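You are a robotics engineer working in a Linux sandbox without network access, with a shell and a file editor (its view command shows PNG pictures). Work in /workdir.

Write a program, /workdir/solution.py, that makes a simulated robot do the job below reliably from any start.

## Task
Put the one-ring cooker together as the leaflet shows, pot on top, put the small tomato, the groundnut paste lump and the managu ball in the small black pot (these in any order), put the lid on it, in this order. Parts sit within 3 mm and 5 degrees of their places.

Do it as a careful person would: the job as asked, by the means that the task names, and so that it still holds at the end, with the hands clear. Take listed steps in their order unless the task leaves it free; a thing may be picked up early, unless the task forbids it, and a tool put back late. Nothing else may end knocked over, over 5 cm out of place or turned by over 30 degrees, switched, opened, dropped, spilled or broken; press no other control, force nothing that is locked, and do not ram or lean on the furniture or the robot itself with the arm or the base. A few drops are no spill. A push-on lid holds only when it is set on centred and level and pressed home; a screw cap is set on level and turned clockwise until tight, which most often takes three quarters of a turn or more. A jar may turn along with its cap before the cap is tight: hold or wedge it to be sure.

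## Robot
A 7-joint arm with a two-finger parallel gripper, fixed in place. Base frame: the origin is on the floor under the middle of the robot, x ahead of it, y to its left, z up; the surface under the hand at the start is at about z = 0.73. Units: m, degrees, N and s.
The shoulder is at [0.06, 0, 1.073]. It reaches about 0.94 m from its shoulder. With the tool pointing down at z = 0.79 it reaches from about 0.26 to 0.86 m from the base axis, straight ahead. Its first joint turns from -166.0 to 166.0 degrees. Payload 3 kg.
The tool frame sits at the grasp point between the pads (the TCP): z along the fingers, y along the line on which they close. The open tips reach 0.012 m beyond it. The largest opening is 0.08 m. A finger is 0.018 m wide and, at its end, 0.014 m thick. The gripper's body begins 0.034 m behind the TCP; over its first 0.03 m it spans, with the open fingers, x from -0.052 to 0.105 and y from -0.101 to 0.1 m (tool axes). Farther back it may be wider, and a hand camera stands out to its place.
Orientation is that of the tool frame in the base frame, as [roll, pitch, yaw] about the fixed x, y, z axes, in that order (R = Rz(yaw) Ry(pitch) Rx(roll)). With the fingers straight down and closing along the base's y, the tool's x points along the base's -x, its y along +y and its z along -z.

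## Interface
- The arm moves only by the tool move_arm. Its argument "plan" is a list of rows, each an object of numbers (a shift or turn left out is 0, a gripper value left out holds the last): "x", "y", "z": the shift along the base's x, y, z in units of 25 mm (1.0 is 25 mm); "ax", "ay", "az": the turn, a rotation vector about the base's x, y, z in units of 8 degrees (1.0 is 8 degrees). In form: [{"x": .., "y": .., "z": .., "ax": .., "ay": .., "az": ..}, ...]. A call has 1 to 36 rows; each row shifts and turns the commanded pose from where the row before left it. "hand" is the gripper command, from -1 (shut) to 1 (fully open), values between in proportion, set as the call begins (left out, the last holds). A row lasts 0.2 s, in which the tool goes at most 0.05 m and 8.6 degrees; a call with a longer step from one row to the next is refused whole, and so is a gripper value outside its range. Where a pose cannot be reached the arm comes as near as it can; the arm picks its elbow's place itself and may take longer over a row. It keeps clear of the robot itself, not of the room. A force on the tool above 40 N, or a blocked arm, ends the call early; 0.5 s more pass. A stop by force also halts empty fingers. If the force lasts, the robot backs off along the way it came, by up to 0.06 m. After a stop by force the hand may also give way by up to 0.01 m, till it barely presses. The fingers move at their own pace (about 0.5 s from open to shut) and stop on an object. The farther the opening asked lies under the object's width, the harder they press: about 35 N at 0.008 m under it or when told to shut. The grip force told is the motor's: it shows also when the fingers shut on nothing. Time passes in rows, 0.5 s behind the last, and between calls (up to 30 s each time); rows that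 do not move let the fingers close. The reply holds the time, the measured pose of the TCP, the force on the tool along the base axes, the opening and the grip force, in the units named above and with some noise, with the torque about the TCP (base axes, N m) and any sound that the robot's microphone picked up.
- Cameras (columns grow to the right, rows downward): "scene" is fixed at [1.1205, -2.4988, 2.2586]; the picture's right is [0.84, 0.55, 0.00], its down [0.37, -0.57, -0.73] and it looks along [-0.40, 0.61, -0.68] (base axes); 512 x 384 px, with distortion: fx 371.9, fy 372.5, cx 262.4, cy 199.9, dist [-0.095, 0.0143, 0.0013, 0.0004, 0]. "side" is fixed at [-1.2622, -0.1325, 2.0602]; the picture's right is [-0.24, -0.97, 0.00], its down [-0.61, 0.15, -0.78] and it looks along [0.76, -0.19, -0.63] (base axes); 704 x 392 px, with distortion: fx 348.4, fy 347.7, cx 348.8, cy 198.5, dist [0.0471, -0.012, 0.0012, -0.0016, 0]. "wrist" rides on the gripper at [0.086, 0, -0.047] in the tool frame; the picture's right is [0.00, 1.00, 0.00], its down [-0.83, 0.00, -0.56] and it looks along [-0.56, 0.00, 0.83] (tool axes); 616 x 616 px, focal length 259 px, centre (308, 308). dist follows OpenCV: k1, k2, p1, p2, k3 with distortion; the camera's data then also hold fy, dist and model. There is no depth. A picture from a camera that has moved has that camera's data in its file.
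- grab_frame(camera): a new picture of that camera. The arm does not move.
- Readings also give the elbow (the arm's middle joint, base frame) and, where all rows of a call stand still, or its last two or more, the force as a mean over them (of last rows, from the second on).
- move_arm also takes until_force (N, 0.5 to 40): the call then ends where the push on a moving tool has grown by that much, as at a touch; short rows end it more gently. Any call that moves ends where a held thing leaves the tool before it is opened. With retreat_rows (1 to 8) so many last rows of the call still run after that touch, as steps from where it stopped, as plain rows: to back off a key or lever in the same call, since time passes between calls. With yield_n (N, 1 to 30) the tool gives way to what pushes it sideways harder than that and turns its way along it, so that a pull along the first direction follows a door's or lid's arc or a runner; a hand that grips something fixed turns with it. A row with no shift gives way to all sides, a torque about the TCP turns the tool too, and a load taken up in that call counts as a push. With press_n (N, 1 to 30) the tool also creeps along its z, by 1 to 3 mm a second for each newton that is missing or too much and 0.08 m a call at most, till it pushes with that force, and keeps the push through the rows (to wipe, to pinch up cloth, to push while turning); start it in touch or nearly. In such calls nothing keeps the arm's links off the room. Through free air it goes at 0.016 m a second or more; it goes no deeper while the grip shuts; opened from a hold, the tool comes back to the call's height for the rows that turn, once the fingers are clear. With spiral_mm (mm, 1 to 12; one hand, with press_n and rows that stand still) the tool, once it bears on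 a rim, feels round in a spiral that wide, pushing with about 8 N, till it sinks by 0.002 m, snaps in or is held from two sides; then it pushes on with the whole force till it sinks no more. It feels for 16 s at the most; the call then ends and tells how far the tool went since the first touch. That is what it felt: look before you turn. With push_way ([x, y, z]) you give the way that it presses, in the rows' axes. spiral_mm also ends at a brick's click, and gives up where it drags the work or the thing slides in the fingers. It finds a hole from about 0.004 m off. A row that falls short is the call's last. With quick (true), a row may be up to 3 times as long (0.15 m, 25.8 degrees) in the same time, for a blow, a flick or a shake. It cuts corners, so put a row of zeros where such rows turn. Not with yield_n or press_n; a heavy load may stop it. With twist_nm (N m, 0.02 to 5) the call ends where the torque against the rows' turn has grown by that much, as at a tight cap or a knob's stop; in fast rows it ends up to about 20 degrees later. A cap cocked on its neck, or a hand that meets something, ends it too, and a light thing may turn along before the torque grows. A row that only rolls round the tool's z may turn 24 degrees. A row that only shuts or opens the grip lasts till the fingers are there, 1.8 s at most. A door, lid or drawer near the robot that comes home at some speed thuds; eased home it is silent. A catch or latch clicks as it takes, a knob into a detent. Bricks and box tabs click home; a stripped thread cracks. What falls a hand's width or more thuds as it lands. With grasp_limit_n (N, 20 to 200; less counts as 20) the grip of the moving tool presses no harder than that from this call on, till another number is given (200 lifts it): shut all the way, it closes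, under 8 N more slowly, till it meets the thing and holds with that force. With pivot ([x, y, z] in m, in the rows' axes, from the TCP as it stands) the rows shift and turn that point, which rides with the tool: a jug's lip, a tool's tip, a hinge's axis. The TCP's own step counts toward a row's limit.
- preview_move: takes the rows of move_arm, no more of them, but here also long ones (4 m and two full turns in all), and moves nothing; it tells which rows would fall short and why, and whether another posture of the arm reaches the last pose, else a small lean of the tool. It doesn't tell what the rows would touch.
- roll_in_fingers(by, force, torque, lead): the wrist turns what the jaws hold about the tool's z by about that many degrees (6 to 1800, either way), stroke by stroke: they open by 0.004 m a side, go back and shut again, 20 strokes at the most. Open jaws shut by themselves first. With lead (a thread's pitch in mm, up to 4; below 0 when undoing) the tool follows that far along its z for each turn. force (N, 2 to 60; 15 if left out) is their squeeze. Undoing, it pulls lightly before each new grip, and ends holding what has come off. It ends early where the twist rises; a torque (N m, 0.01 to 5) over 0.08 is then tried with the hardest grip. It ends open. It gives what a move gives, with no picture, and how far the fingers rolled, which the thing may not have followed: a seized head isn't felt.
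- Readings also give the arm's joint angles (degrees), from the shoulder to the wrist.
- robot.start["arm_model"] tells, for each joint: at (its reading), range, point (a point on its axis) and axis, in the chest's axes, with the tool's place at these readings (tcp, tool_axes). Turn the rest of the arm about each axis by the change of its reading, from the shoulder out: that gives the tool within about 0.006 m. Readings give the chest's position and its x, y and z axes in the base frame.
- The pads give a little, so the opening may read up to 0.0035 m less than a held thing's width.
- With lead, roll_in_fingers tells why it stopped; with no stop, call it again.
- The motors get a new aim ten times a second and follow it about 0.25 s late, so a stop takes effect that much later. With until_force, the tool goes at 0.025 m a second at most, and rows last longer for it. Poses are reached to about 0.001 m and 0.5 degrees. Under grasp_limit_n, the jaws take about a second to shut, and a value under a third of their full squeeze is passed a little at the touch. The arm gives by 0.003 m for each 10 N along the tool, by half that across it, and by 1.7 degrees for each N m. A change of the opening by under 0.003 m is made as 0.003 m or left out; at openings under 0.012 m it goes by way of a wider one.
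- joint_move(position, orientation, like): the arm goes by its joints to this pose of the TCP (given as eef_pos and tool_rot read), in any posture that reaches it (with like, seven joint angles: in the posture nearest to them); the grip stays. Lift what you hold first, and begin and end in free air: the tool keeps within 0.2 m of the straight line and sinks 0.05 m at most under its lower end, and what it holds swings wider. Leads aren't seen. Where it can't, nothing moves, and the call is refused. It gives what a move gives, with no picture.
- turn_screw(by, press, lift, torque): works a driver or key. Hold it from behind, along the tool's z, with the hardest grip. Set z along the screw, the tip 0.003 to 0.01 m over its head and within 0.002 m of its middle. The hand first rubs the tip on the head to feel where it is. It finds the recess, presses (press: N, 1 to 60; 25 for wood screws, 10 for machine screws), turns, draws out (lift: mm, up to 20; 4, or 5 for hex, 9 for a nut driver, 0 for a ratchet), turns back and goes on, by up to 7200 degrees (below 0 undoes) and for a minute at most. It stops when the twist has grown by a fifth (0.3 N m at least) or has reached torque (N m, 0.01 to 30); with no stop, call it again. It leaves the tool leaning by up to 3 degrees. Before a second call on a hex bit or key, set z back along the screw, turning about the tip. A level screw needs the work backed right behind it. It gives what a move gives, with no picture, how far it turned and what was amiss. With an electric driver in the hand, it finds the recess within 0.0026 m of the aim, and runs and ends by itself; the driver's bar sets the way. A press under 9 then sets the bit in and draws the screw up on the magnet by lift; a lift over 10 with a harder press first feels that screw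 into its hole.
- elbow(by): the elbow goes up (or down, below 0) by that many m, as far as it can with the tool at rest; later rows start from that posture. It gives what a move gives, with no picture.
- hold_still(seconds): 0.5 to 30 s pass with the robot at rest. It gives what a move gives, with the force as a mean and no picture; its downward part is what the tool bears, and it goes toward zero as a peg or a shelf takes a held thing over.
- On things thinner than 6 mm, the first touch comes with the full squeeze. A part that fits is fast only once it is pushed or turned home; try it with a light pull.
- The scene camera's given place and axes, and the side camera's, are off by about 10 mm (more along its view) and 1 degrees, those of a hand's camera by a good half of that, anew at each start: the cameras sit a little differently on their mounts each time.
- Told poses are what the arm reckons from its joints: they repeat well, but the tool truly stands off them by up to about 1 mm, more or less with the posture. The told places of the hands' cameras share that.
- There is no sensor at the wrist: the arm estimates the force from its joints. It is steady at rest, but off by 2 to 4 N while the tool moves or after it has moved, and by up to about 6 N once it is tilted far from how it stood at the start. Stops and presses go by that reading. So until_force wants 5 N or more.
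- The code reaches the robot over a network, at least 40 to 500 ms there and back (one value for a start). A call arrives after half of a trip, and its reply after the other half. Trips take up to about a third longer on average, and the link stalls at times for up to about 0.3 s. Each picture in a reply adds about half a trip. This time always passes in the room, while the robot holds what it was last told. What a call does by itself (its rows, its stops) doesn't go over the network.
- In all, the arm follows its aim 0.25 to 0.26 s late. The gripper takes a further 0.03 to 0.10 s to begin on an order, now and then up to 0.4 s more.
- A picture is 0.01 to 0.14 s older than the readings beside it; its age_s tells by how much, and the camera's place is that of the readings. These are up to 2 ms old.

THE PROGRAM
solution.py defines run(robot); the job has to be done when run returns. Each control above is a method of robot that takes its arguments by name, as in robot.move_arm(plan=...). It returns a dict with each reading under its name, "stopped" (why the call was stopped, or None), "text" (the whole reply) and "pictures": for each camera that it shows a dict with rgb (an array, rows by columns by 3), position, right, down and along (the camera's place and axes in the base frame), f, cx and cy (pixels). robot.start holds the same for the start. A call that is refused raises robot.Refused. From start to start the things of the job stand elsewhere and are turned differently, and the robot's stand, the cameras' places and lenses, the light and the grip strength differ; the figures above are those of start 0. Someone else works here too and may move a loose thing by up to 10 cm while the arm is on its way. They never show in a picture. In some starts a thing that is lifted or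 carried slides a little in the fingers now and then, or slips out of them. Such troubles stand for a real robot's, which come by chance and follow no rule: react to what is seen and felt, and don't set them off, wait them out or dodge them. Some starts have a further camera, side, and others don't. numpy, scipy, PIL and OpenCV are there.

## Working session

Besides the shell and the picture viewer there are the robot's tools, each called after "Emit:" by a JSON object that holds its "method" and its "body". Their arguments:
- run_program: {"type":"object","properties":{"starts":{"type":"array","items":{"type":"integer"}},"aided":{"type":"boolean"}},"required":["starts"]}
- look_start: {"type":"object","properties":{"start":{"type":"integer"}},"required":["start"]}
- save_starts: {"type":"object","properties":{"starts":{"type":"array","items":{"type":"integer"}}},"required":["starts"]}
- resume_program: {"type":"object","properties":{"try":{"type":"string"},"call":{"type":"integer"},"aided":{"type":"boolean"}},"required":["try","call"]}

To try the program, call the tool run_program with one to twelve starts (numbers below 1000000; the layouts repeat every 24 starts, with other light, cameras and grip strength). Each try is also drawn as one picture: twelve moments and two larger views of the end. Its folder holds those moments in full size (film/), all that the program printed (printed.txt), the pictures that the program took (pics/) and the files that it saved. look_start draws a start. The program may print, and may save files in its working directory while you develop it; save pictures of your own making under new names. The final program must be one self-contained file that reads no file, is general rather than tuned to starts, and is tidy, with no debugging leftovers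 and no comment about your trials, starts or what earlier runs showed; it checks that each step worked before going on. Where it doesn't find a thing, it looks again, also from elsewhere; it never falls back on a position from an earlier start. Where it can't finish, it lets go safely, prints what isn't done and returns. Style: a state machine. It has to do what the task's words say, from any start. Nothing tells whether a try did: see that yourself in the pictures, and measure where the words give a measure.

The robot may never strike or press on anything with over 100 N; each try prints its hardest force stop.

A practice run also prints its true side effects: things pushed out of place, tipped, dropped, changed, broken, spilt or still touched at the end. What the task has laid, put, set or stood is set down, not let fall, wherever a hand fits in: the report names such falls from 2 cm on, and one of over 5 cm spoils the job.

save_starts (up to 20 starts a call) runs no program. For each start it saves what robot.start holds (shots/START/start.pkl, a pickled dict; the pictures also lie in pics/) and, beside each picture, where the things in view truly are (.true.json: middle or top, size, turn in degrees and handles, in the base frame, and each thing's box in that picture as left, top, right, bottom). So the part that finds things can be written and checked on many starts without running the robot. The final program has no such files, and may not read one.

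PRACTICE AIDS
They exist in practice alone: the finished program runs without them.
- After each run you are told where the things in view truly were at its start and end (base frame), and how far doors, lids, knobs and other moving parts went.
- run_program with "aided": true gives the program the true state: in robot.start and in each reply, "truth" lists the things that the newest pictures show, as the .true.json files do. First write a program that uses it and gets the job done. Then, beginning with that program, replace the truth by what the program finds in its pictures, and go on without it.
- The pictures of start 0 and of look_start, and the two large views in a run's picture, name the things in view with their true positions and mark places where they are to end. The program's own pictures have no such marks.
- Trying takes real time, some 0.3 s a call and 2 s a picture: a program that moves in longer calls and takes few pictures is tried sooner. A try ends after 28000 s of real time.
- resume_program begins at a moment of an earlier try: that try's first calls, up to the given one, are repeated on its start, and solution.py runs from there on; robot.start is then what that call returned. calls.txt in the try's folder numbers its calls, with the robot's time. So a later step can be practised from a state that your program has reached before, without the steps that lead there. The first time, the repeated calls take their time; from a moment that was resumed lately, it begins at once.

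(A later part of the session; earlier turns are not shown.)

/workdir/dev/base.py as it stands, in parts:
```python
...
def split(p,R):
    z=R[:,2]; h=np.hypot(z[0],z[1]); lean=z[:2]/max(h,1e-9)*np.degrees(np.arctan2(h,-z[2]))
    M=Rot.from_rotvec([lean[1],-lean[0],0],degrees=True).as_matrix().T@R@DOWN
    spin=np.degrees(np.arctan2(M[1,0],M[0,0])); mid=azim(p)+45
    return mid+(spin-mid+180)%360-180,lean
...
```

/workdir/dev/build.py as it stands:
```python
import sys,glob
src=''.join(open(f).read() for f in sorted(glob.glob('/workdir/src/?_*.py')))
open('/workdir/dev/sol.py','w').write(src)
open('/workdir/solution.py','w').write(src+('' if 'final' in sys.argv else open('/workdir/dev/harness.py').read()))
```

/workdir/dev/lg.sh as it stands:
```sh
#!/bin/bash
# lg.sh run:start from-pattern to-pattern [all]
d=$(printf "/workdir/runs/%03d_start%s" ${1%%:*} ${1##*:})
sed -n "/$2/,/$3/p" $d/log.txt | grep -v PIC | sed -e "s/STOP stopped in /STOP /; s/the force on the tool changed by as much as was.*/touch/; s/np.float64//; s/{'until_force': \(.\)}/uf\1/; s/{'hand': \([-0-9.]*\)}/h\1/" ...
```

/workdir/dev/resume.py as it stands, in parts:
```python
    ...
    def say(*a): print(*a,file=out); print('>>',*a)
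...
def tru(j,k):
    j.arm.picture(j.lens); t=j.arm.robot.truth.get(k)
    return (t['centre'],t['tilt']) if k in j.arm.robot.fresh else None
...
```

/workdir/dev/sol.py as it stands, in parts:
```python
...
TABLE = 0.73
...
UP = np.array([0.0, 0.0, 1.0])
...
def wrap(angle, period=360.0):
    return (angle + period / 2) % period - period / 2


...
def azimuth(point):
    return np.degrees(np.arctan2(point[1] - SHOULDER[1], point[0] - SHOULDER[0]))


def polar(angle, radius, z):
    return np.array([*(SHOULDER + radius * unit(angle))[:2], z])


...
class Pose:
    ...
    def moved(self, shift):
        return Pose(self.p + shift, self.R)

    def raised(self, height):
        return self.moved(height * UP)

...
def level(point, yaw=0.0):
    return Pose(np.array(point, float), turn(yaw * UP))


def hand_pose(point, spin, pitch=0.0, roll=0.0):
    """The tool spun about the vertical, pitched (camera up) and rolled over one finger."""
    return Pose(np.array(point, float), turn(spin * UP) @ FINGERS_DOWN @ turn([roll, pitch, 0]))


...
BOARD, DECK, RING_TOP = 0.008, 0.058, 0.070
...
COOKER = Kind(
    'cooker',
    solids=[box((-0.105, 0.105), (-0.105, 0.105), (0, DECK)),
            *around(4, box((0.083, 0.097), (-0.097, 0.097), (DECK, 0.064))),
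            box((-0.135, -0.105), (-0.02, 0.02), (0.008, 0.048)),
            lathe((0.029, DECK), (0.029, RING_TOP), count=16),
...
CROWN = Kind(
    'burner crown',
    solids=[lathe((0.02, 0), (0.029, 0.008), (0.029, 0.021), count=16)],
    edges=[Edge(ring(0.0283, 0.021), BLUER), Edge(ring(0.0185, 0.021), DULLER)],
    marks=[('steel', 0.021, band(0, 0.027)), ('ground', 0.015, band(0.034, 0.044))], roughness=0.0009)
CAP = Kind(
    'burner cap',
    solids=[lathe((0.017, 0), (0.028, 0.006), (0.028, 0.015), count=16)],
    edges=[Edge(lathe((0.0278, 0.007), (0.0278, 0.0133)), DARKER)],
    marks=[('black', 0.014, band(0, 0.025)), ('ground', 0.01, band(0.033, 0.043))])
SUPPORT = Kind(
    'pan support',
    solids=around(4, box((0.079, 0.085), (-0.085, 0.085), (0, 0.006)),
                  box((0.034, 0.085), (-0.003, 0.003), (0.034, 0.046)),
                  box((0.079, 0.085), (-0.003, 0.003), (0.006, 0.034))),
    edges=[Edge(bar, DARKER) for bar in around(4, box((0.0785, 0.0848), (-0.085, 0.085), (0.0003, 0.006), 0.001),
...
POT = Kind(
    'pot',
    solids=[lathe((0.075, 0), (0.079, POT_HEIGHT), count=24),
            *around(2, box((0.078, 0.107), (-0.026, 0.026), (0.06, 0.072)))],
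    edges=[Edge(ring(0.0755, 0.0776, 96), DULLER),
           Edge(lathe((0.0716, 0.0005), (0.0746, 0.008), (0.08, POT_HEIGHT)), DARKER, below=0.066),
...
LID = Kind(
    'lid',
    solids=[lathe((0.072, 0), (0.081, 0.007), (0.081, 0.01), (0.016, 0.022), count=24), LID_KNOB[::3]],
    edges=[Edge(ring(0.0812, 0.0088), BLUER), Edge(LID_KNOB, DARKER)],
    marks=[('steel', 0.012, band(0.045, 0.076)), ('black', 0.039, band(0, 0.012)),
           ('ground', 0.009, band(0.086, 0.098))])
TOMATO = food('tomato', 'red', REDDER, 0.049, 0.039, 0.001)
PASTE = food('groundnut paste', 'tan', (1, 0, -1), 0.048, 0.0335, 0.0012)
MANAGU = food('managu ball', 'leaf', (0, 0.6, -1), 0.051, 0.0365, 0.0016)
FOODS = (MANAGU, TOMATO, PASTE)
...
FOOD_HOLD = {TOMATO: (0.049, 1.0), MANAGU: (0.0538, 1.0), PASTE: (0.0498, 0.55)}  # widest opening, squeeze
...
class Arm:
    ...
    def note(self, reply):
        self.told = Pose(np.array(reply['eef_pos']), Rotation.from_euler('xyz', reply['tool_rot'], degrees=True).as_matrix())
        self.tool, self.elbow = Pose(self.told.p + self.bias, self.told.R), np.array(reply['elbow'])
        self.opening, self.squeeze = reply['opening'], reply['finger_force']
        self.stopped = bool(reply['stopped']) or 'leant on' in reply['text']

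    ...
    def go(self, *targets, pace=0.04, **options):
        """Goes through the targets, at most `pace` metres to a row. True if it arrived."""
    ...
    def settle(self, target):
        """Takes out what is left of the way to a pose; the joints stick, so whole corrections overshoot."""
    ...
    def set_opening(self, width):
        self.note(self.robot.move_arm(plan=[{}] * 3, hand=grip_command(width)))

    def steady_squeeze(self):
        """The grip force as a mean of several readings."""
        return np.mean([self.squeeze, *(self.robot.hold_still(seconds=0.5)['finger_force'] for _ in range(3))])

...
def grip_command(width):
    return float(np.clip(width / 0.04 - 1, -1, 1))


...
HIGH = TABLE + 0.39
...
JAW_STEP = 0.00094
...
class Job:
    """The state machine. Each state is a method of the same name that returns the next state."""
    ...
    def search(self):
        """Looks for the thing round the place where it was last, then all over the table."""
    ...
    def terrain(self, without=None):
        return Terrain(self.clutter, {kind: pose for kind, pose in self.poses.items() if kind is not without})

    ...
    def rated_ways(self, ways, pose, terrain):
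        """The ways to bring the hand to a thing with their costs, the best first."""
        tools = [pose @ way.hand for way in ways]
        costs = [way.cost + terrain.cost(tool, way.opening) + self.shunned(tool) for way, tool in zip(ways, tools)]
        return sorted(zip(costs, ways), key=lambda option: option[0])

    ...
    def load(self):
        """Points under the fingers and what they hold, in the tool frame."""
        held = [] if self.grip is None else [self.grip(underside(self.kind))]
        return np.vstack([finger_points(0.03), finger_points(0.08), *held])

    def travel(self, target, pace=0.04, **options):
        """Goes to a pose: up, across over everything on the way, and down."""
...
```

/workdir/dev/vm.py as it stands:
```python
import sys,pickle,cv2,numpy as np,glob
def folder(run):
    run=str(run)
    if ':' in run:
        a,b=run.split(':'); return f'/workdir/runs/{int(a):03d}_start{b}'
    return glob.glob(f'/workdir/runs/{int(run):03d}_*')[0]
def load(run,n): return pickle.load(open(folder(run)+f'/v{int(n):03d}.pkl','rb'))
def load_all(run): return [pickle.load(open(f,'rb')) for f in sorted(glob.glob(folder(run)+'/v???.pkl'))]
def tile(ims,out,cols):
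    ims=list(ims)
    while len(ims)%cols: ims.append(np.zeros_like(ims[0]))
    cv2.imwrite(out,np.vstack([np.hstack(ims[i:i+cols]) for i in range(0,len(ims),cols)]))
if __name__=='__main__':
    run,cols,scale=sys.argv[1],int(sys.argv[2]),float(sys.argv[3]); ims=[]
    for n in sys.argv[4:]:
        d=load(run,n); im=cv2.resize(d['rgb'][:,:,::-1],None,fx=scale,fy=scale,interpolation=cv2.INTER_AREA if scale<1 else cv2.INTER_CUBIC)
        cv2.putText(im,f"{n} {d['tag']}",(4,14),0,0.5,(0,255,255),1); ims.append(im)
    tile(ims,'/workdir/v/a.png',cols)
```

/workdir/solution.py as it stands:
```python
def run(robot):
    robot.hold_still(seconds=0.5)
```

```bash
cd /workdir/dev; ./lg.sh 57:122 "== carry tomato" "== choose groundnut" all | cut -c1-150 | head -30; python3 - <<'E'
import pickle
rec=pickle.load(open('/workdir/runs/057_start122/rec.pkl','rb'))
for n in (252,287,324): print(n, rec[n][1]['text'][:700].replace('\n',' | '))
E
```

```text
== carry tomato -> LINE_UP cpu0.3
   held True [0.7251, -0.0421, 0.909] y59.8 t0.1 slid [-0.5  0.4  0.8] 0.75/36 c0.86 err[2.1, -0.2, 0.2] dy3.8 tt1
   measure cooker [0.7512, -0.02, 0.73] y0.0 t0.0 0.99/169 c0.45 err[1.2, -0.0, 0.0] dy0.0 tt0
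   measure pot [0.7516, -0.0204, 0.834] y90.1 t0.0 0.81/208 c0.44 err[1.6, 0.6, 0.0] dy0.1 tt0
== line_up tomato -> SET_DOWN cpu0.5
  #366 708.3s n12 uf7 [0.7241, -0.0424, 0.8929] s44 p0.0 r-0.1 w0.0446 g1.3 F[2.3, 1.1, 1.1]    
  #367 711.4s n12 uf5 [0.7244, -0.0425, 0.8793] s44 p-0.0 r-0.1 w0.0446 g1.7 F[1.9, 0.7, 0.8]    
  #368 712.8s n3 h0.375 [0.7244, -0.0425, 0.8794] s44 p-0.0 r-0.1 w0.0547 g0.2 F[1.8, 0.7, 1.2]    
  #369 715.3s n9  [0.7239, -0.0427, 0.909] s44 p0.0 r-0.1 w0.0547 g0.0 F[2.0, 0.3, -1.3]    
  #370 716.9s n5  [0.7239, -0.042, 0.9692] s44 p-0.0 r-0.1 w0.0547 g0.1 F[2.1, 0.1, 1.2]    
== set_down tomato -> VERIFY cpu0.0
  #371 720.3s n13  [0.7602, 0.0107, 1.0391] s72 p30.0 r0.5 w0.0547 g0.1 F[1.0, 0.0, 0.3]    
   measure cooker [0.7512, -0.02, 0.73] y0.0 t0.0 1.00/68 c0.11 err[1.2, -0.0, 0.0] dy0.0 tt0
   measure pot [0.7516, -0.0204, 0.834] y90.0 t0.0 1.00/308 c0.75 err[1.6, 0.6, 0.0] dy0.0 tt0
   locate managu ball True [0.7811, -0.0313, 0.838] y0.0 t0.0 0.90/61 c0.72 err[2.1, -0.3, -2.1] dy-6.0 tt0
   locate tomato True [0.7242, -0.0415, 0.838] y0.0 t0.0 0.80/59 c0.79 err[1.2, 0.5, 1.2] dy4.0 tt0
   seated pot True [ 0.2 -0.2  0. ] [0.7516, -0.0204, 0.834] y90.0 t0.0
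== verify tomato -> CHOOSE cpu0.5
== choose groundnut paste -> APPROACH cpu0.0
252 time_s: 500.0 | eef_pos: [0.5538, 0.1217, 0.7751] | tool_rot: [180.0, 0.2, 179.9] | force: [1.6, 0.4, 2.0] | moment: [-0.05, 0.18, -0.01] | opening: 0.0458 | finger_force: 0.5 | joint angles: [11.6, 26.9, 1.8, 134.0, -2.5, 18.9, 15.7] | elbow: [0.271, 0.0461, 1.3179] | joints allow a turn about the tool's z of: [150.0, -270.0] | chest position: [-0.0002, 0.0003, 1.073] | chest axes: [[1.0, 0.0, 0.0001], [0.0, 1.0, 0.0], [-0.0001, 0.0, 1.0]] | stopped in row 5: the force on the tool changed by as much as was asked; the commanded pose now lies on the row's line, as far along as the tool got
287 time_s: 561.6 | eef_pos: [0.5554, 0.1207, 0.7661] | tool_rot: [-179.8, 0.1, 119.7] | force: [1.7, 0.0, 3.4] | moment: [0.01, 0.28, 0.03] | opening: 0.0454 | finger_force: 0.0 | joint angles: [20.8, 28.6, -5.9, 133.1, 8.3, 18.8, 68.1] | elbow: [0.2718, 0.0709, 1.3108] | joints allow a turn about the tool's z of: [90.0, -330.0] | chest position: [-0.0001, 0.0002, 1.073] | chest axes: [[1.0, 0.0, 0.0], [0.0, 1.0, 0.0], [0.0, 0.0, 1.0]] | stopped in row 12: the force on the tool changed by as much as was asked; the commanded pose now lies on the row's line, as far along as the tool got
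324 time_s: 630.4 | eef_pos: [0.5585, 0.1155, 0.7726] | tool_rot: [179.8, 0.2, 139.9] | force: [1.2, -0.7, 1.4] | moment: [0.18, 0.01, 0.1] | opening: 0.0439 | finger_force: 0.1 | joint angles: [16.1, 27.6, -2.5, 133.3, 3.3, 18.9, 50.9] | elbow: [0.272, 0.057, 1.315] | joints allow a turn about the tool's z of: [110.0, -310.0] | chest position: [-0.0001, 0.0002, 1.073] | chest axes: [[1.0, 0.0, 0.0], [0.0, 1.0, 0.0], [0.0, 0.0, 1.0]] | stopped in row 8: the force on the tool changed by as much as was asked; the commanded pose now lies on the row's line, as far along as the tool got
```

```bash
cd /workdir/dev; cat shim.py; cat > p_roll.py <<'E'
def probe(j,say):
    a=j.arm; r=a.robot
    hand=Pose(np.array([0.5535,0.1213,0.7605]),a.tool.R)
    a.go(hand.raised(0.033),hand,pace=0.004,until_force=8)
    for kw in (dict(by=-20,force=3,lead=-1),dict(by=20,force=3,lead=-1)):
        try:
            x=r.roll_in_fingers(**kw); a.note(x); say(kw,x['opening'],x['finger_force'],x['eef_pos'],x['text'].split('\n')[-1][-300:])
        except r.Refused as e: say('refused',e)
        if a.opening<0.05: break
    a.go(a.tool.raised(0.03),pace=0.005); say(a.opening,a.squeeze,tru(j,TOMATO))
E
python3 resume.py 57:122 5 p_roll.py
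```

```text
class _Shim:
    def __init__(s,r):
        s.r=r; s.start=dict(r.start)
        if 'wrist' not in (s.start.get('pictures') or {}):
            g=r.grab_frame(camera='wrist'); s.start={**r.hold_still(seconds=0.5),'pictures':g['pictures'],'truth':g.get('truth')}
    def __getattr__(s,n): return getattr(s.r,n)
```

Emit:
{"method": "resume_program", "body": {"try": "057_start122", "call": 237, "aided": true}}

```text
start 122: the program ran to its end; ended at 489 s after 5 calls; force stops 0; side effects: mg tomato broken; picture: runs/060_start122/film.png
truly, at the start (base frame, m): burner crown middle [0.784, 0.22, 0.74], turned 37.0 degrees; little burner cap middle [0.877, 0.307, 0.737], turned -13.0 degrees; square pan support middle [0.61, 0.265, 0.753], turned 0.0 degrees; small black pot middle [0.589, -0.257, 0.769], turned -176.0 degrees; small tomato middle [0.556, 0.122, 0.757], turned 25.0 degrees; pot top [0.589, -0.257, 0.734], turned -176.0 degrees; groundnut paste lump middle [0.571, -0.037, 0.755], turned -85.0 degrees; managu ball middle [0.563, 0.043, 0.758], turned -85.0 degrees; steel pot lid middle [0.805, -0.252, 0.75], turned -90.0 degrees; prep board middle [0.563, 0.042, 0.734], turned -85.0 degrees
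truly, at the end (base frame, m): burner crown middle [0.749, -0.02, 0.802], turned 33.0 degrees; little burner cap middle [0.749, -0.021, 0.813], turned -58.0 degrees; square pan support middle [0.75, -0.021, 0.811], turned 0.0 degrees; small black pot middle [0.75, -0.021, 0.873], turned -90.0 degrees; small tomato middle [0.553, 0.12, 0.756], turned 26.0 degrees; pot top [0.75, -0.021, 0.838], turned -90.0 degrees; groundnut paste lump middle [0.571, -0.037, 0.755], turned -85.0 degrees; managu ball middle [0.779, -0.031, 0.858], turned -99.0 degrees; steel pot lid middle [0.805, -0.252, 0.75], turned -90.0 degrees; prep board middle [0.564, 0.042, 0.734], turned -85.0 degrees; one-ring cooker middle [0.748, -0.02, 0.769], turned -90.0 degrees; crank grip middle [0.655, 0.39, 0.758], turned -90.0 degrees; upper burr middle [0.565, 0.415, 0.74], turned -90.0 degrees; spindle cap middle [0.73, 0.382, 0.74], turned -90.0 degrees; spacer collar middle [0.655, 0.455, 0.745], turned -90.0 degrees; mill thumb nut middle [0.73, 0.447, 0.739], turned -90.0 degrees
{'by': -20, 'force': 3, 'lead': -1} 0.0631 0.0 [0.5538, 0.1214, 0.761] strokes: 1
{'by': 20, 'force': 3, 'lead': -1} 0.0619 0.0 [0.5528, 0.1211, 0.7608] strokes: 1
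0.0619 0.0 ([0.553, 0.12, 0.756], 8)
```

```bash
cd /workdir/dev; cat > t_wedge.py <<'E'
import sys,glob,re
for d in sorted(glob.glob(f'/workdir/runs/{sys.argv[1]}_*')):
    seq=[]
    for l in open(d+'/log.txt'):
        m=re.search(r"'until_force': 12\} \[.*, (.*?)\] s.* w([\d.]+) g([\d.]+)",l)
        if m and 0.757<float(m[1])<0.78: seq.append(f"{float(m[2])*1000:.1f}:{m[3]}"+(f"!r{re.search('row (.*?):',l)[1]}" if 'STOP stopped in row' in l else ''))
        if l.startswith('== grasp'):
            if re.search('tomato|managu|paste',l): print(d[-3:],l.split()[2][:3],' '.join(seq),'OK' if 'CARRY' in l else '--')
            seq=[]
E
python3 t_wedge.py 057 | sort -k2,2 -s
```

```text
120 gro 49.0:0.6 OK
121 gro 49.0:0.1 48.0:0.1 46.9:0.1 45.6:0.2 45.0:0.6 OK
122 gro 48.7:0.2 47.5:1.4 OK
123 gro 48.9:0.0 47.8:0.1 46.9:0.1 45.6:0.4!r12 44.9:1.1 40.4:18.0!r11 --
123 gro 49.0:0.1 48.0:0.0 47.1:0.4 46.1:0.5 45.0:0.1!r10 --
123 gro 49.1:0.0 48.2:0.1 46.8:0.0!r13 46.4:0.8 OK
124 gro 48.6:0.1 47.9:0.1 46.7:0.3 45.2:0.1!r12 45.2:0.5 OK
125 gro 49.0:0.1 47.8:0.0 46.9:0.1 46.1:0.3 45.3:0.4 OK
125 gro 49.0:0.1 48.0:0.1 47.0:0.2 46.1:0.2 45.3:0.4 OK
125 gro 49.3:0.6 48.2:0.1 47.4:0.7 46.7:1.0 46.1:1.0 OK
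126 gro 48.5:0.0 47.5:0.0 46.5:0.3 45.2:0.6 44.6:0.4 OK
127 gro 49.1:0.0 48.4:0.6 47.5:0.4 46.7:1.4 45.8:1.1 OK
128 gro 49.2:0.0 48.2:0.1 47.5:0.1 46.3:0.3 45.8:1.3 OK
129 gro 48.6:0.7 47.9:0.8!r12 --
129 gro 48.6:0.1 47.5:0.2 46.7:0.2 46.0:0.8 44.8:0.1 44.5:1.9!r9 --
129 gro 49.0:0.2 48.3:0.0 47.1:0.7 46.4:0.1 45.6:1.4 44.5:0.4!r10 --
129 gro 48.6:0.8 47.9:1.2!r12 --
129 gro 49.0:0.3 48.3:0.6 44.8:1.5!r11 --
129 gro 49.0:0.0 47.9:0.1 47.1:0.4 46.0:0.0 45.2:0.3 44.5:0.8!r12 --
129 gro 48.6:2.2 41.0:12.8!r14 --
129 gro 49.0:1.7 47.5:0.2 46.7:1.3!r11 --
129 gro 49.0:0.1 47.9:0.5 47.1:1.1 46.4:1.4 44.8:1.0 OK
130 gro 49.3:0.1 48.2:0.1 47.2:0.1 46.4:0.4 45.4:0.5 44.6:1.0 OK
131 gro 48.7:0.9 48.5:0.3 47.7:0.8 OK
131 gro 50.0:0.5 OK
120 man 53.0:0.1 52.5:1.5 51.7:1.1 OK
121 man 52.9:0.7 49.0:15.9 51.9:1.9 OK
121 man 52.8:0.1 51.7:0.0 51.0:0.8 50.3:0.5 49.0:0.2!r12 --
121 man 53.1:0.0 52.0:0.0 51.4:0.4 50.7:2.0 OK
122 man 52.6:0.0 51.6:0.0 50.6:0.0 49.7:0.0 48.7:0.8 48.0:0.0!r10 --
122 man 53.0:0.1 52.1:0.0 50.9:0.0 49.9:0.0 49.0:0.1 48.2:0.7 47.5:0.0!r8 --
122 man 52.6:0.1 51.6:0.1 51.1:1.5 OK
123 man 52.6:0.0 51.7:0.0 51.0:0.1!r12 50.4:2.6!r12 --
123 man 53.4:0.0 52.4:0.0 51.3:0.0 50.4:0.1 49.4:0.1 48.8:0.7 47.5:0.0!r9 --
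123 man 52.9:0.1 52.3:1.0 51.2:1.9!r14 50.7:2.7 OK
124 man 52.8:0.0 51.7:0.1 50.9:0.0 49.4:0.0!r11 --
124 man 52.4:0.1 51.7:0.4 51.3:1.4 OK
125 man 53.1:0.1 52.5:0.7 51.8:1.1 51.0:2.3 OK
126 man 52.8:0.1 51.8:0.0 50.8:0.4 49.8:0.0!r15 48.8:0.2 47.9:0.1!r11 --
126 man 52.8:0.0 51.8:0.1 50.8:0.0 49.8:0.0 48.8:0.1 47.9:0.8 47.2:1.1 OK
127 man 53.4:0.0 52.5:0.6 51.5:0.1 50.4:1.4!r12 --
127 man 52.4:0.1 51.5:0.3 50.8:1.3 OK
127 man 53.0:0.0 52.0:0.1 51.2:1.5 50.6:1.8 OK
128 man 52.8:0.0 52.1:0.9 50.4:0.0!r15 50.2:2.1 OK
129 man 52.8:0.3 51.7:0.4 50.9:1.5 OK
130 man 53.3:0.0 52.2:0.1 49.7:5.3 OK
131 man 52.9:0.0 51.9:0.0 51.0:0.1 50.0:0.5!r12 49.8:1.8 OK
120 tom 47.9:0.1 47.3:0.8 55.8:0.3!r6 --
120 tom 48.3:0.2 47.3:1.5!r13 --
120 tom 48.3:0.2 47.3:0.6 46.6:1.1 46.1:1.7 OK
121 tom 48.4:0.1 47.1:0.2!r8 --
121 tom 48.4:0.0 47.4:0.0 46.6:0.7 46.0:0.5!r5 --
121 tom 48.6:0.6 OK
122 tom 48.0:0.0 47.3:0.1 45.8:0.5!r5 --
122 tom 48.0:0.9 47.3:1.0 46.6:0.3 45.4:0.0!r12 --
122 tom 48.5:0.0 47.5:0.1 46.3:0.0 45.6:0.5 44.9:0.0 43.9:0.1!r8 --
122 tom 48.0:0.0 47.0:0.0 46.1:0.1 45.1:0.6 44.4:1.3 OK
123 tom 47.7:0.1 46.9:1.5 45.9:2.0 OK
124 tom 48.3:0.1 47.1:0.0 46.4:0.8 46.0:1.9 OK
125 tom 48.2:0.1 47.2:0.2 46.6:1.2 45.1:0.4!r7 --
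125 tom 48.3:0.3 47.5:0.4 46.9:0.8 OK
126 tom 48.2:0.1 47.2:0.5 46.2:0.1 45.2:0.4 44.6:1.3 OK
127 tom 47.8:0.1 47.5:0.5 45.2:3.0 OK
128 tom 48.0:0.6 47.3:1.4 OK
129 tom 47.9:0.0 47.1:0.0 46.4:1.4 OK
130 tom 47.9:0.4 47.2:1.6 OK
131 tom 47.9:0.5 46.8:0.6 46.2:1.4 OK
```

```bash
cd /workdir/dev; cat > p_depth.py <<'E'

def run(robot):
    job=Job(robot); arm=job.arm; rng=np.random.default_rng(1)
    N={'small tomato':TOMATO,'groundnut paste lump':PASTE,'managu ball':MANAGU}
    def truth(): return {N[t['name']]:np.array(t['centre']) for t in robot.grab_frame(camera='wrist')['truth'] if t['name'] in N}
    c=np.array([t['centre'] for t in robot.start['truth'] if t['name']=='prep board'][0]); yaw=[t['yaw'] for t in robot.start['truth'] if t['name']=='prep board'][0]
    spin=azimuth(c)+45+wrap(yaw-azimuth(c)-45,180)
    arm.go(hand_pose(c+0.25*UP,spin),hand=1.0); T=truth()
    for kind in FOODS:
        hand=hand_pose(np.r_[T[kind][:2],0.7605],spin); w=FOOD_HOLD[kind][0]+JAW_STEP; log=[]
        arm.go(hand.raised(0.1),hand.raised(0.04),hand=grip_command(2*kind.radius+0.014)); arm.go(hand,pace=0.004,until_force=8); arm.settle(hand)
        for i in range(9):
            arm.set_opening(w); g=arm.squeeze; w=arm.opening; log.append(f'{w*1000:.1f}:{g}')
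            if g>1: break
            arm.set_opening(w+4.4*JAW_STEP); w-=JAW_STEP
        print(kind.name,' '.join(log)); arm.set_opening(0.064); arm.go(hand.raised(0.1))
E
python3 build.py final; cat p_depth.py >> ../solution.py
```

```text
(no output)
```

Emit:
{"method": "run_program", "body": {"starts": [122,123], "aided": true}}

```text
start 122: the program ran to its end; ended at 83 s after 52 calls; force stops 0; side effects: none; picture: runs/061_start122/film.png
truly, at the start (base frame, m): burner crown middle [0.784, 0.22, 0.74], turned 37.0 degrees; little burner cap middle [0.877, 0.307, 0.737], turned -13.0 degrees; square pan support middle [0.61, 0.265, 0.753], turned 0.0 degrees; small black pot middle [0.589, -0.257, 0.769], turned -176.0 degrees; small tomato middle [0.556, 0.122, 0.757], turned 25.0 degrees; pot top [0.589, -0.257, 0.734], turned -176.0 degrees; groundnut paste lump middle [0.571, -0.037, 0.755], turned -85.0 degrees; managu ball middle [0.563, 0.043, 0.758], turned -85.0 degrees; steel pot lid middle [0.805, -0.252, 0.75], turned -90.0 degrees; prep board middle [0.563, 0.042, 0.734], turned -85.0 degrees
truly, at the end (base frame, m): burner crown middle [0.784, 0.22, 0.74], turned 37.0 degrees; little burner cap middle [0.877, 0.307, 0.737], turned -13.0 degrees; square pan support middle [0.61, 0.265, 0.753], turned 0.0 degrees; small black pot middle [0.589, -0.257, 0.769], turned -176.0 degrees; small tomato middle [0.555, 0.122, 0.757], turned 26.0 degrees; pot top [0.589, -0.257, 0.734], turned -176.0 degrees; groundnut paste lump middle [0.57, -0.037, 0.755], turned -85.0 degrees; managu ball middle [0.563, 0.044, 0.758], turned -84.0 degrees; steel pot lid middle [0.805, -0.252, 0.75], turned -90.0 degrees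; prep board middle [0.563, 0.042, 0.734], turned -85.0 degrees; one-ring cooker middle [0.748, -0.02, 0.769], turned -90.0 degrees; leaflet middle [0.993, -0.012, 0.863], turned -89.0 degrees; crank grip middle [0.655, 0.39, 0.758], turned -90.0 degrees
managu ball 55.0:0.0 54.0:0.1 53.0:0.0 52.1:0.1 51.4:1.7
tomato 50.4:0.1 49.2:0.1 48.2:0.0 47.5:0.2 46.8:0.8 46.3:1.9
groundnut paste 50.4:0.1 49.2:0.1 48.2:0.0 47.3:0.0 46.3:0.3 43.7:1.0 43.2:1.1

start 123: the program ran to its end; ended at 95 s after 54 calls; force stops 1, the hardest at 47 N; side effects: none; picture: runs/061_start123/film.png
truly, at the start (base frame, m): burner crown middle [0.825, 0.255, 0.74], turned 168.0 degrees; little burner cap middle [0.728, 0.209, 0.737], turned -28.0 degrees; square pan support middle [0.539, 0.245, 0.753], turned 12.0 degrees; small black pot middle [0.536, -0.255, 0.769], turned -173.0 degrees; small tomato middle [0.56, -0.091, 0.757], turned -73.0 degrees; pot top [0.536, -0.255, 0.734], turned -173.0 degrees; groundnut paste lump middle [0.4, -0.082, 0.755], turned 177.0 degrees; managu ball middle [0.481, -0.086, 0.758], turned 177.0 degrees; steel pot lid middle [0.771, -0.287, 0.75], turned -91.0 degrees; prep board middle [0.48, -0.087, 0.734], turned 177.0 degrees; one-ring cooker middle [0.748, -0.02, 0.769], turned -90.0 degrees
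truly, at the end (base frame, m): burner crown middle [0.825, 0.255, 0.74], turned 168.0 degrees; little burner cap middle [0.728, 0.209, 0.737], turned -28.0 degrees; square pan support middle [0.539, 0.245, 0.753], turned 12.0 degrees; small black pot middle [0.536, -0.254, 0.769], turned -174.0 degrees; small tomato middle [0.56, -0.094, 0.757], turned -74.0 degrees; groundnut paste lump middle [0.4, -0.082, 0.755], turned 177.0 degrees; managu ball middle [0.481, -0.086, 0.758], turned 177.0 degrees; steel pot lid middle [0.771, -0.287, 0.75], turned -91.0 degrees; prep board middle [0.48, -0.087, 0.734], turned 177.0 degrees; one-ring cooker middle [0.748, -0.02, 0.769], turned -90.0 degrees
managu ball 55.0:0.1 54.0:0.1 53.0:0.1 52.0:0.1 51.3:1.4
tomato 50.3:0.1 49.3:0.1 48.4:0.0 47.3:0.0 46.5:1.2
groundnut paste 50.6:0.0 49.7:0.0 48.6:0.0 47.6:0.1 46.7:0.6 45.8:0.4 43.8:1.0 41.9:2.5
```

```bash
cd /workdir/dev; cat > p_base.py <<'E'

_NAMES={'one-ring cooker':COOKER,'burner crown':CROWN,'little burner cap':CAP,'square pan support':SUPPORT,'small black pot':POT,'steel pot lid':LID,'small tomato':TOMATO,'groundnut paste lump':PASTE,'managu ball':MANAGU}
class _Bare(Clutter):
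    def heights(s): return np.zeros(s.seen.shape)
def true_job(robot):
    job=Job(robot)
    def note(T):
        for t in T:
            k=_NAMES.get(t['name'])
            if k and 'centre' in t: job.poses[k]=level([*t['centre'][:2],TABLE+BOARD if k in FOODS else t['foot_top_z'][0]],t['yaw']+(90 if k is COOKER else 0))
    note(robot.start['truth']); job.update=lambda:note(robot.grab_frame(camera='wrist')['truth'])
    c=job.poses[MANAGU].p; job.arm.go(job.arm.tool.raised(HIGH-job.arm.tool.p[2]),hand_pose(polar(azimuth(c),0.45,HIGH),azimuth(c)),hand=1.0); job.update()
    job.clutter=_Bare(c); return job
def food_trials(robot,take,rounds=3):
    job=true_job(robot); arm=job.arm; rng=np.random.default_rng(int(job.poses[MANAGU].p[0]*1e4))
    for i in range(rounds):
        for kind in FOODS:
            job.kind=kind; te=job.terrain(kind); p=job.poses[kind].moved(np.r_[rng.normal(0,0.0008,2),0])
            ways=[w for c,w in job.rated_ways(job.ways[kind],p,te) if c<1.2 and w.cost<0.3]
            if not ways: continue
            job.way=ways[rng.integers(len(ways))]; hand=p@job.way.hand; log=[]
            job.travel(hand.raised(0.04),hand=grip_command(job.way.opening))
            ok=take(job,hand,log); held=''
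            if ok:
                arm.go(hand.raised(0.05),pace=0.01); held=f'{arm.opening*1000:.1f}:{arm.steady_squeeze():.1f}'; arm.go(hand.raised(0.012),hand.raised(0.0005),pace=0.003,until_force=7)
            arm.set_opening(job.way.opening); arm.go(hand.raised(0.06)); job.update()
            print(kind.name[:3],' '.join(log),'OK' if ok else '--',held)
E
cat > p_depth.py <<'E'
def take(job,hand,log):
    arm=job.arm; w,sq=FOOD_HOLD[job.kind]; w+=2*JAW_STEP
    if not (arm.go(hand.raised(0.033), hand, pace=0.004, until_force=8) and arm.settle(hand)): return False
    for i in range(12):
        arm.set_opening(w); g=arm.squeeze; log.append(f'{arm.opening*1000:.1f}:{g}'+(f'(ask{w*1000:.1f})' if abs(arm.opening-w)>0.0009 else '')); w=arm.opening
        if g>sq/2:
            arm.go(hand.raised(0.008),pace=0.002); s=arm.steady_squeeze(); log.append(f'L{s:.1f}')
            if s>sq: return True
            arm.go(hand,pace=0.002,until_force=8)
        arm.set_opening(w+6*JAW_STEP)
        if arm.opening<w+4.5*JAW_STEP: log.append(f'[{arm.opening*1000:.1f}]')
        w-=JAW_STEP
def run(robot): food_trials(robot,take)
E
python3 build.py final; cat p_base.py p_depth.py >> ../solution.py
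```

```text
(no output)
```

Emit:
{"method": "run_program", "body": {"starts": [122,123,129,121], "aided": true}}

```text
start 122: the program ran to its end; ended at 260 s after 161 calls; force stops 0; side effects: none; picture: runs/062_start122/film.png
truly, at the start (base frame, m): burner crown middle [0.784, 0.22, 0.74], turned 37.0 degrees; little burner cap middle [0.877, 0.307, 0.737], turned -13.0 degrees; square pan support middle [0.61, 0.265, 0.753], turned 0.0 degrees; small black pot middle [0.589, -0.257, 0.769], turned -176.0 degrees; small tomato middle [0.556, 0.122, 0.757], turned 25.0 degrees; pot top [0.589, -0.257, 0.734], turned -176.0 degrees; groundnut paste lump middle [0.571, -0.037, 0.755], turned -85.0 degrees; managu ball middle [0.563, 0.043, 0.758], turned -85.0 degrees; steel pot lid middle [0.805, -0.252, 0.75], turned -90.0 degrees; prep board middle [0.563, 0.042, 0.734], turned -85.0 degrees
truly, at the end (base frame, m): burner crown middle [0.784, 0.22, 0.74], turned 37.0 degrees; little burner cap middle [0.877, 0.307, 0.737], turned -13.0 degrees; square pan support middle [0.61, 0.265, 0.753], turned 0.0 degrees; small black pot middle [0.589, -0.257, 0.769], turned -176.0 degrees; small tomato middle [0.561, 0.119, 0.757], turned 16.0 degrees; pot top [0.589, -0.257, 0.734], turned -176.0 degrees; groundnut paste lump middle [0.57, -0.037, 0.755], turned -85.0 degrees; managu ball middle [0.561, 0.04, 0.758], turned -83.0 degrees; steel pot lid middle [0.805, -0.252, 0.75], turned -90.0 degrees; prep board middle [0.563, 0.042, 0.734], turned -85.0 degrees; one-ring cooker middle [0.748, -0.02, 0.769], turned -90.0 degrees; crank grip middle [0.655, 0.39, 0.758], turned -90.0 degrees; upper burr middle [0.565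, 0.415, 0.74], turned -90.0 degrees; spindle cap middle [0.73, 0.382, 0.74], turned -90.0 degrees; spacer collar middle [0.655, 0.455, 0.745], turned -90.0 degrees; mill thumb nut middle [0.73, 0.447, 0.739], turned -90.0 degrees
man 55.9:0.2 55.0:0.0 54.0:0.2 53.0:0.0 52.1:0.1 51.1:0.1 50.6:1.6 L1.2 OK 50.6:1.5
tom 50.6:0.1 49.7:0.1 48.5:0.3 47.8:0.7 L0.3 46.8:0.9 L0.9 41.5:16.9(ask45.9) L0.2 [45.6] 42.2:7.0(ask40.6) L7.3 OK 42.2:7.6
tom 51.4:0.0 50.4:0.0 49.2:0.2 48.2:0.1 47.3:0.1 46.3:0.0 45.6:1.4 L1.1 OK 45.6:1.0
man 55.7:0.0 54.7:0.2 53.8:0.0 52.8:0.1 51.6:0.0 50.4:0.4 49.9:0.2 49.4:2.1 L1.8 OK 49.4:1.9
tom 50.4:0.0 49.4:0.0 48.5:0.1 47.5:0.0 46.3:0.1 45.6:0.3 44.9:0.6 L1.1 OK 44.9:1.1

start 123: the program ran to its end; ended at 374 s after 209 calls; force stops 0; side effects: none; picture: runs/062_start123/film.png
truly, at the start (base frame, m): burner crown middle [0.825, 0.255, 0.74], turned 168.0 degrees; little burner cap middle [0.728, 0.209, 0.737], turned -28.0 degrees; square pan support middle [0.539, 0.245, 0.753], turned 12.0 degrees; small black pot middle [0.536, -0.255, 0.769], turned -173.0 degrees; small tomato middle [0.56, -0.091, 0.757], turned -73.0 degrees; pot top [0.536, -0.255, 0.734], turned -173.0 degrees; groundnut paste lump middle [0.4, -0.082, 0.755], turned 177.0 degrees; managu ball middle [0.481, -0.086, 0.758], turned 177.0 degrees; steel pot lid middle [0.771, -0.287, 0.75], turned -91.0 degrees; prep board middle [0.48, -0.087, 0.734], turned 177.0 degrees; one-ring cooker middle [0.748, -0.02, 0.769], turned -90.0 degrees
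truly, at the end (base frame, m): burner crown middle [0.825, 0.255, 0.74], turned 168.0 degrees; little burner cap middle [0.728, 0.209, 0.737], turned -28.0 degrees; square pan support middle [0.539, 0.245, 0.753], turned 12.0 degrees; small black pot middle [0.536, -0.255, 0.769], turned -173.0 degrees; small tomato middle [0.56, -0.091, 0.757], turned -73.0 degrees; groundnut paste lump middle [0.399, -0.08, 0.755], turned -178.0 degrees; managu ball middle [0.483, -0.082, 0.758], turned 176.0 degrees; steel pot lid middle [0.771, -0.287, 0.75], turned -91.0 degrees; prep board middle [0.48, -0.087, 0.734], turned 177.0 degrees; one-ring cooker middle [0.748, -0.02, 0.769], turned -90.0 degrees
man 56.0:0.0 55.0:0.0 54.0:0.2 53.0:0.1 52.1:0.1 51.3:1.1 L1.0 47.5:20.7(ask50.4) L0.2 48.1:10.4(ask46.6) L10.2 OK 48.1:10.4
gro 52.1:0.0 51.1:0.0 50.1:0.0 49.1:0.1 48.1:0.0 47.1:0.1 46.1:0.4 L0.1 43.6:1.0(ask45.2) L1.2 OK 43.6:1.4
man 55.6:0.0 54.6:0.1 53.6:0.0 52.8:0.6 L0.1 52.3:1.9 L2.0 OK 52.3:1.9
gro 51.2:0.1 50.2:0.2 49.1:0.0 48.2:0.1 47.3:0.9 L0.1 46.4:0.7 L0.4 45.5:0.5 L0.3 43.7:2.3 L1.6 OK 43.6:1.1
man 55.6:0.1 54.6:0.0 53.6:0.0 52.6:0.0 51.7:0.2 49.9:3.4 L4.2 OK 49.9:4.0
gro 51.9:0.1 51.0:0.1 49.9:0.0 48.9:0.0 47.8:0.1 47.1:0.2 46.1:0.8 L0.7 OK 46.1:0.5

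start 129: the program ran to its end; ended at 249 s after 143 calls; force stops 0; side effects: none; picture: runs/062_start129/film.png
truly, at the start (base frame, m): burner crown middle [0.893, 0.273, 0.74], turned -89.0 degrees; little burner cap middle [0.787, 0.199, 0.737], turned -87.0 degrees; square pan support middle [0.54, 0.197, 0.753], turned -87.0 degrees; small black pot middle [0.526, -0.267, 0.769], turned -15.0 degrees; small tomato middle [0.548, 0.051, 0.757], turned 17.0 degrees; pot top [0.526, -0.267, 0.734], turned -15.0 degrees; groundnut paste lump middle [0.539, -0.109, 0.755], turned -93.0 degrees; managu ball middle [0.544, -0.028, 0.758], turned -93.0 degrees; steel pot lid middle [0.79, -0.258, 0.75], turned -82.0 degrees; upper burr middle [0.565, 0.415, 0.74], turned -90.0 degrees; crank grip middle [0.655, 0.39, 0.758], turned -90.0 degrees; lower burr middle [0.565, 0.505, 0.737], turned -90.0 degrees; prep board middle [0.544, -0.029, 0.734], turned -93.0 degrees
truly, at the end (base frame, m): burner crown middle [0.893, 0.273, 0.74], turned -89.0 degrees; little burner cap middle [0.787, 0.199, 0.737], turned -87.0 degrees; square pan support middle [0.54, 0.197, 0.753], turned -87.0 degrees; small black pot middle [0.526, -0.267, 0.769], turned -15.0 degrees; small tomato middle [0.55, 0.051, 0.757], turned 18.0 degrees; groundnut paste lump middle [0.539, -0.109, 0.755], turned -93.0 degrees; managu ball middle [0.54, -0.022, 0.758], turned -91.0 degrees; steel pot lid middle [0.79, -0.258, 0.75], turned -82.0 degrees; prep board middle [0.544, -0.029, 0.734], turned -93.0 degrees; one-ring cooker middle [0.748, -0.02, 0.769], turned -90.0 degrees; crank grip middle [0.655, 0.39, 0.758], turned -90.0 degrees; leaflet middle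 [0.986, -0.02, 0.863], turned -90.0 degrees; upper burr middle [0.565, 0.415, 0.74], turned -90.0 degrees
man 55.9:0.1 55.1:0.0 54.0:0.0 52.8:0.0 50.5:4.9(ask51.9) L4.9 OK 50.5:5.0
tom 50.5:0.2 49.8:0.0 48.6:0.0 47.9:0.3 46.7:1.5 L1.2 OK 46.7:1.4
man 55.9:0.0 54.7:0.0 54.0:0.0 52.8:0.1 50.2:8.2(ask51.9) L8.3 OK 50.2:8.2
tom 51.3:0.1 50.2:0.3 49.4:0.0 48.3:0.2 47.5:0.6 L1.0 46.7:1.6 L2.0 OK 46.7:2.0
man 55.9:0.0 54.7:0.0 54.0:0.7 L0.1 52.8:0.9 L0.1 52.4:1.7 L1.6 OK 52.4:1.5

start 121: the program ran to its end; ended at 553 s after 338 calls; force stops 0; side effects: none; picture: runs/062_start121/film.png
truly, at the start (base frame, m): burner crown middle [0.719, -0.408, 0.74], turned 33.0 degrees; little burner cap middle [0.66, -0.331, 0.737], turned -33.0 degrees; square pan support middle [0.555, -0.189, 0.753], turned 32.0 degrees; small black pot middle [0.164, -0.497, 0.769], turned -82.0 degrees; small tomato middle [0.354, -0.218, 0.757], turned 54.0 degrees; pot top [0.164, -0.497, 0.734], turned -82.0 degrees; groundnut paste lump middle [0.443, -0.351, 0.755], turned -56.0 degrees; managu ball middle [0.398, -0.284, 0.758], turned -56.0 degrees; steel pot lid middle [0.417, -0.687, 0.75], turned -124.0 degrees; prep board middle [0.399, -0.284, 0.734], turned -56.0 degrees; one-ring cooker middle [0.55, -0.508, 0.769], turned -135.0 degrees
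truly, at the end (base frame, m): burner crown middle [0.719, -0.408, 0.74], turned 33.0 degrees; little burner cap middle [0.66, -0.331, 0.737], turned -33.0 degrees; square pan support middle [0.555, -0.189, 0.753], turned 32.0 degrees; small black pot middle [0.164, -0.497, 0.769], turned -82.0 degrees; small tomato middle [0.354, -0.217, 0.756], turned 50.0 degrees; pot top [0.164, -0.497, 0.734], turned -82.0 degrees; groundnut paste lump middle [0.446, -0.348, 0.755], turned -49.0 degrees; managu ball middle [0.398, -0.28, 0.758], turned -56.0 degrees; steel pot lid middle [0.417, -0.687, 0.75], turned -124.0 degrees; prep board middle [0.399, -0.284, 0.734], turned -56.0 degrees; one-ring cooker middle [0.55, -0.508, 0.769], turned -135.0 degrees; crank grip middle [0.774, -0.152, 0.758], turned -135.0 degrees; upper burr middle [0.728, -0.071, 0.74], turned -135.0 degrees; spindle cap middle [0.822, -0.211, 0.74], turned -135.0 degrees; leaflet middle [0.718, -0.676, 0.863], turned -135.0 degrees
man 55.9:0.0 55.0:0.0 54.0:0.1 52.9:0.0 52.0:0.3 50.1:2.9(ask51.1) L2.9 OK 50.1:3.1
tom 51.2:0.0 50.1:0.1 49.2:0.1 48.1:0.1 47.3:0.6 L0.1 46.6:0.3 46.2:1.0 L0.2 45.7:1.2 L1.3 OK 45.7:1.4
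gro 51.7:0.0 50.7:0.0 49.6:0.1 48.8:0.1 47.7:0.0 46.8:0.2 46.9:0.0(ask45.9) 47.1:0.0(ask46.0) 46.2:0.8 L0.1 45.4:0.3 L0.5 44.5:0.6 L0.6 OK 44.5:0.8
man 55.6:0.2 54.8:0.0 53.9:0.1 52.8:0.5 51.7:0.1 51.0:0.6 L0.3 50.4:0.6 L1.2 OK 50.4:1.1
tom 51.4:0.0 50.4:0.0 49.3:0.0 48.4:0.1 47.4:0.4 46.8:0.8 L0.8 46.4:1.3 L1.5 OK 46.4:1.3
gro 51.4:0.0 50.4:0.1 49.3:0.0 48.4:0.1 47.4:0.0 46.5:0.7 L0.1 43.8:1.3(ask45.6) L0.9 OK 43.8:0.8
man 55.8:0.0 54.8:0.1 53.9:0.1 52.8:0.1 51.7:0.0 50.8:0.9 L0.0 50.4:6.3 L0.1 48.8:3.2 L3.3 OK 48.8:3.4
tom 50.7:0.1 49.6:0.1 48.8:0.1 47.7:0.1 46.8:0.9 L0.1 46.0:0.7 L0.5 42.1:15.8(ask45.1) L0.6 43.0:7.4(ask41.2) L7.4 OK 43.0:7.5
gro 52.0:0.0 51.2:0.0 50.1:0.1 49.0:0.0 48.1:0.1 47.1:0.1 46.4:0.1 45.4:0.3 L0.2 43.7:1.3 L1.1 OK 43.5:1.2
```

```bash
cd /workdir/dev; cat > p_depth.py <<'E'
HOLD={TOMATO:(0.0495,0.9,0.4),MANAGU:(0.0545,1.0,0.4),PASTE:(0.050,0.9,9)}
def take(job,hand,log):
    arm=job.arm; w,sq,contact=HOLD[job.kind]
    if not (arm.go(hand.raised(0.033), hand, pace=0.004, until_force=8) and arm.settle(hand)): return False
    arm.set_opening(w+JAW_STEP); w=arm.opening; g=0
    for i in range(14):
        arm.set_opening(w+6*JAW_STEP); tag=''
        if g>contact:
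            arm.go(hand.raised(0.015),pace=0.01); arm.set_opening(w-JAW_STEP); arm.settle(hand.raised(0.015)); nw=arm.opening
            arm.go(hand,pace=0.001,until_force=8); tag='W'+(f'!{(arm.tool.p[2]-hand.p[2])*1000:.0f}' if arm.stopped else '')
            if arm.tool.p[2]>hand.p[2]+0.004:
                log.append(f'{arm.opening*1000:.1f}{tag}:{arm.squeeze}')
                arm.set_opening(w+6*JAW_STEP); arm.go(hand,pace=0.003,until_force=8); arm.set_opening(w); nw=w; tag='back'
        else:
            arm.set_opening(w-JAW_STEP); nw=max(arm.opening,w-2*JAW_STEP)
        g=arm.steady_squeeze() if arm.squeeze>0.15 else 0
        if g>0.25 or tag: log.append(f'{arm.opening*1000:.1f}{tag}:{g:.1f}')
        w=nw
        if g>sq*0.7:
            arm.go(hand.raised(0.008),pace=0.002); s=arm.steady_squeeze(); log.append(f'L{s:.1f}')
            if s>sq: return True
            arm.go(hand,pace=0.002,until_force=8)
def run(robot): food_trials(robot,take,5)
E
sed -i 's/if c<1.2 and w.cost<0.3/if c<2.5 and w.cost<0.3/' p_base.py
python3 build.py final; cat p_base.py p_depth.py >> ../solution.py
```

```text
(no output)
```

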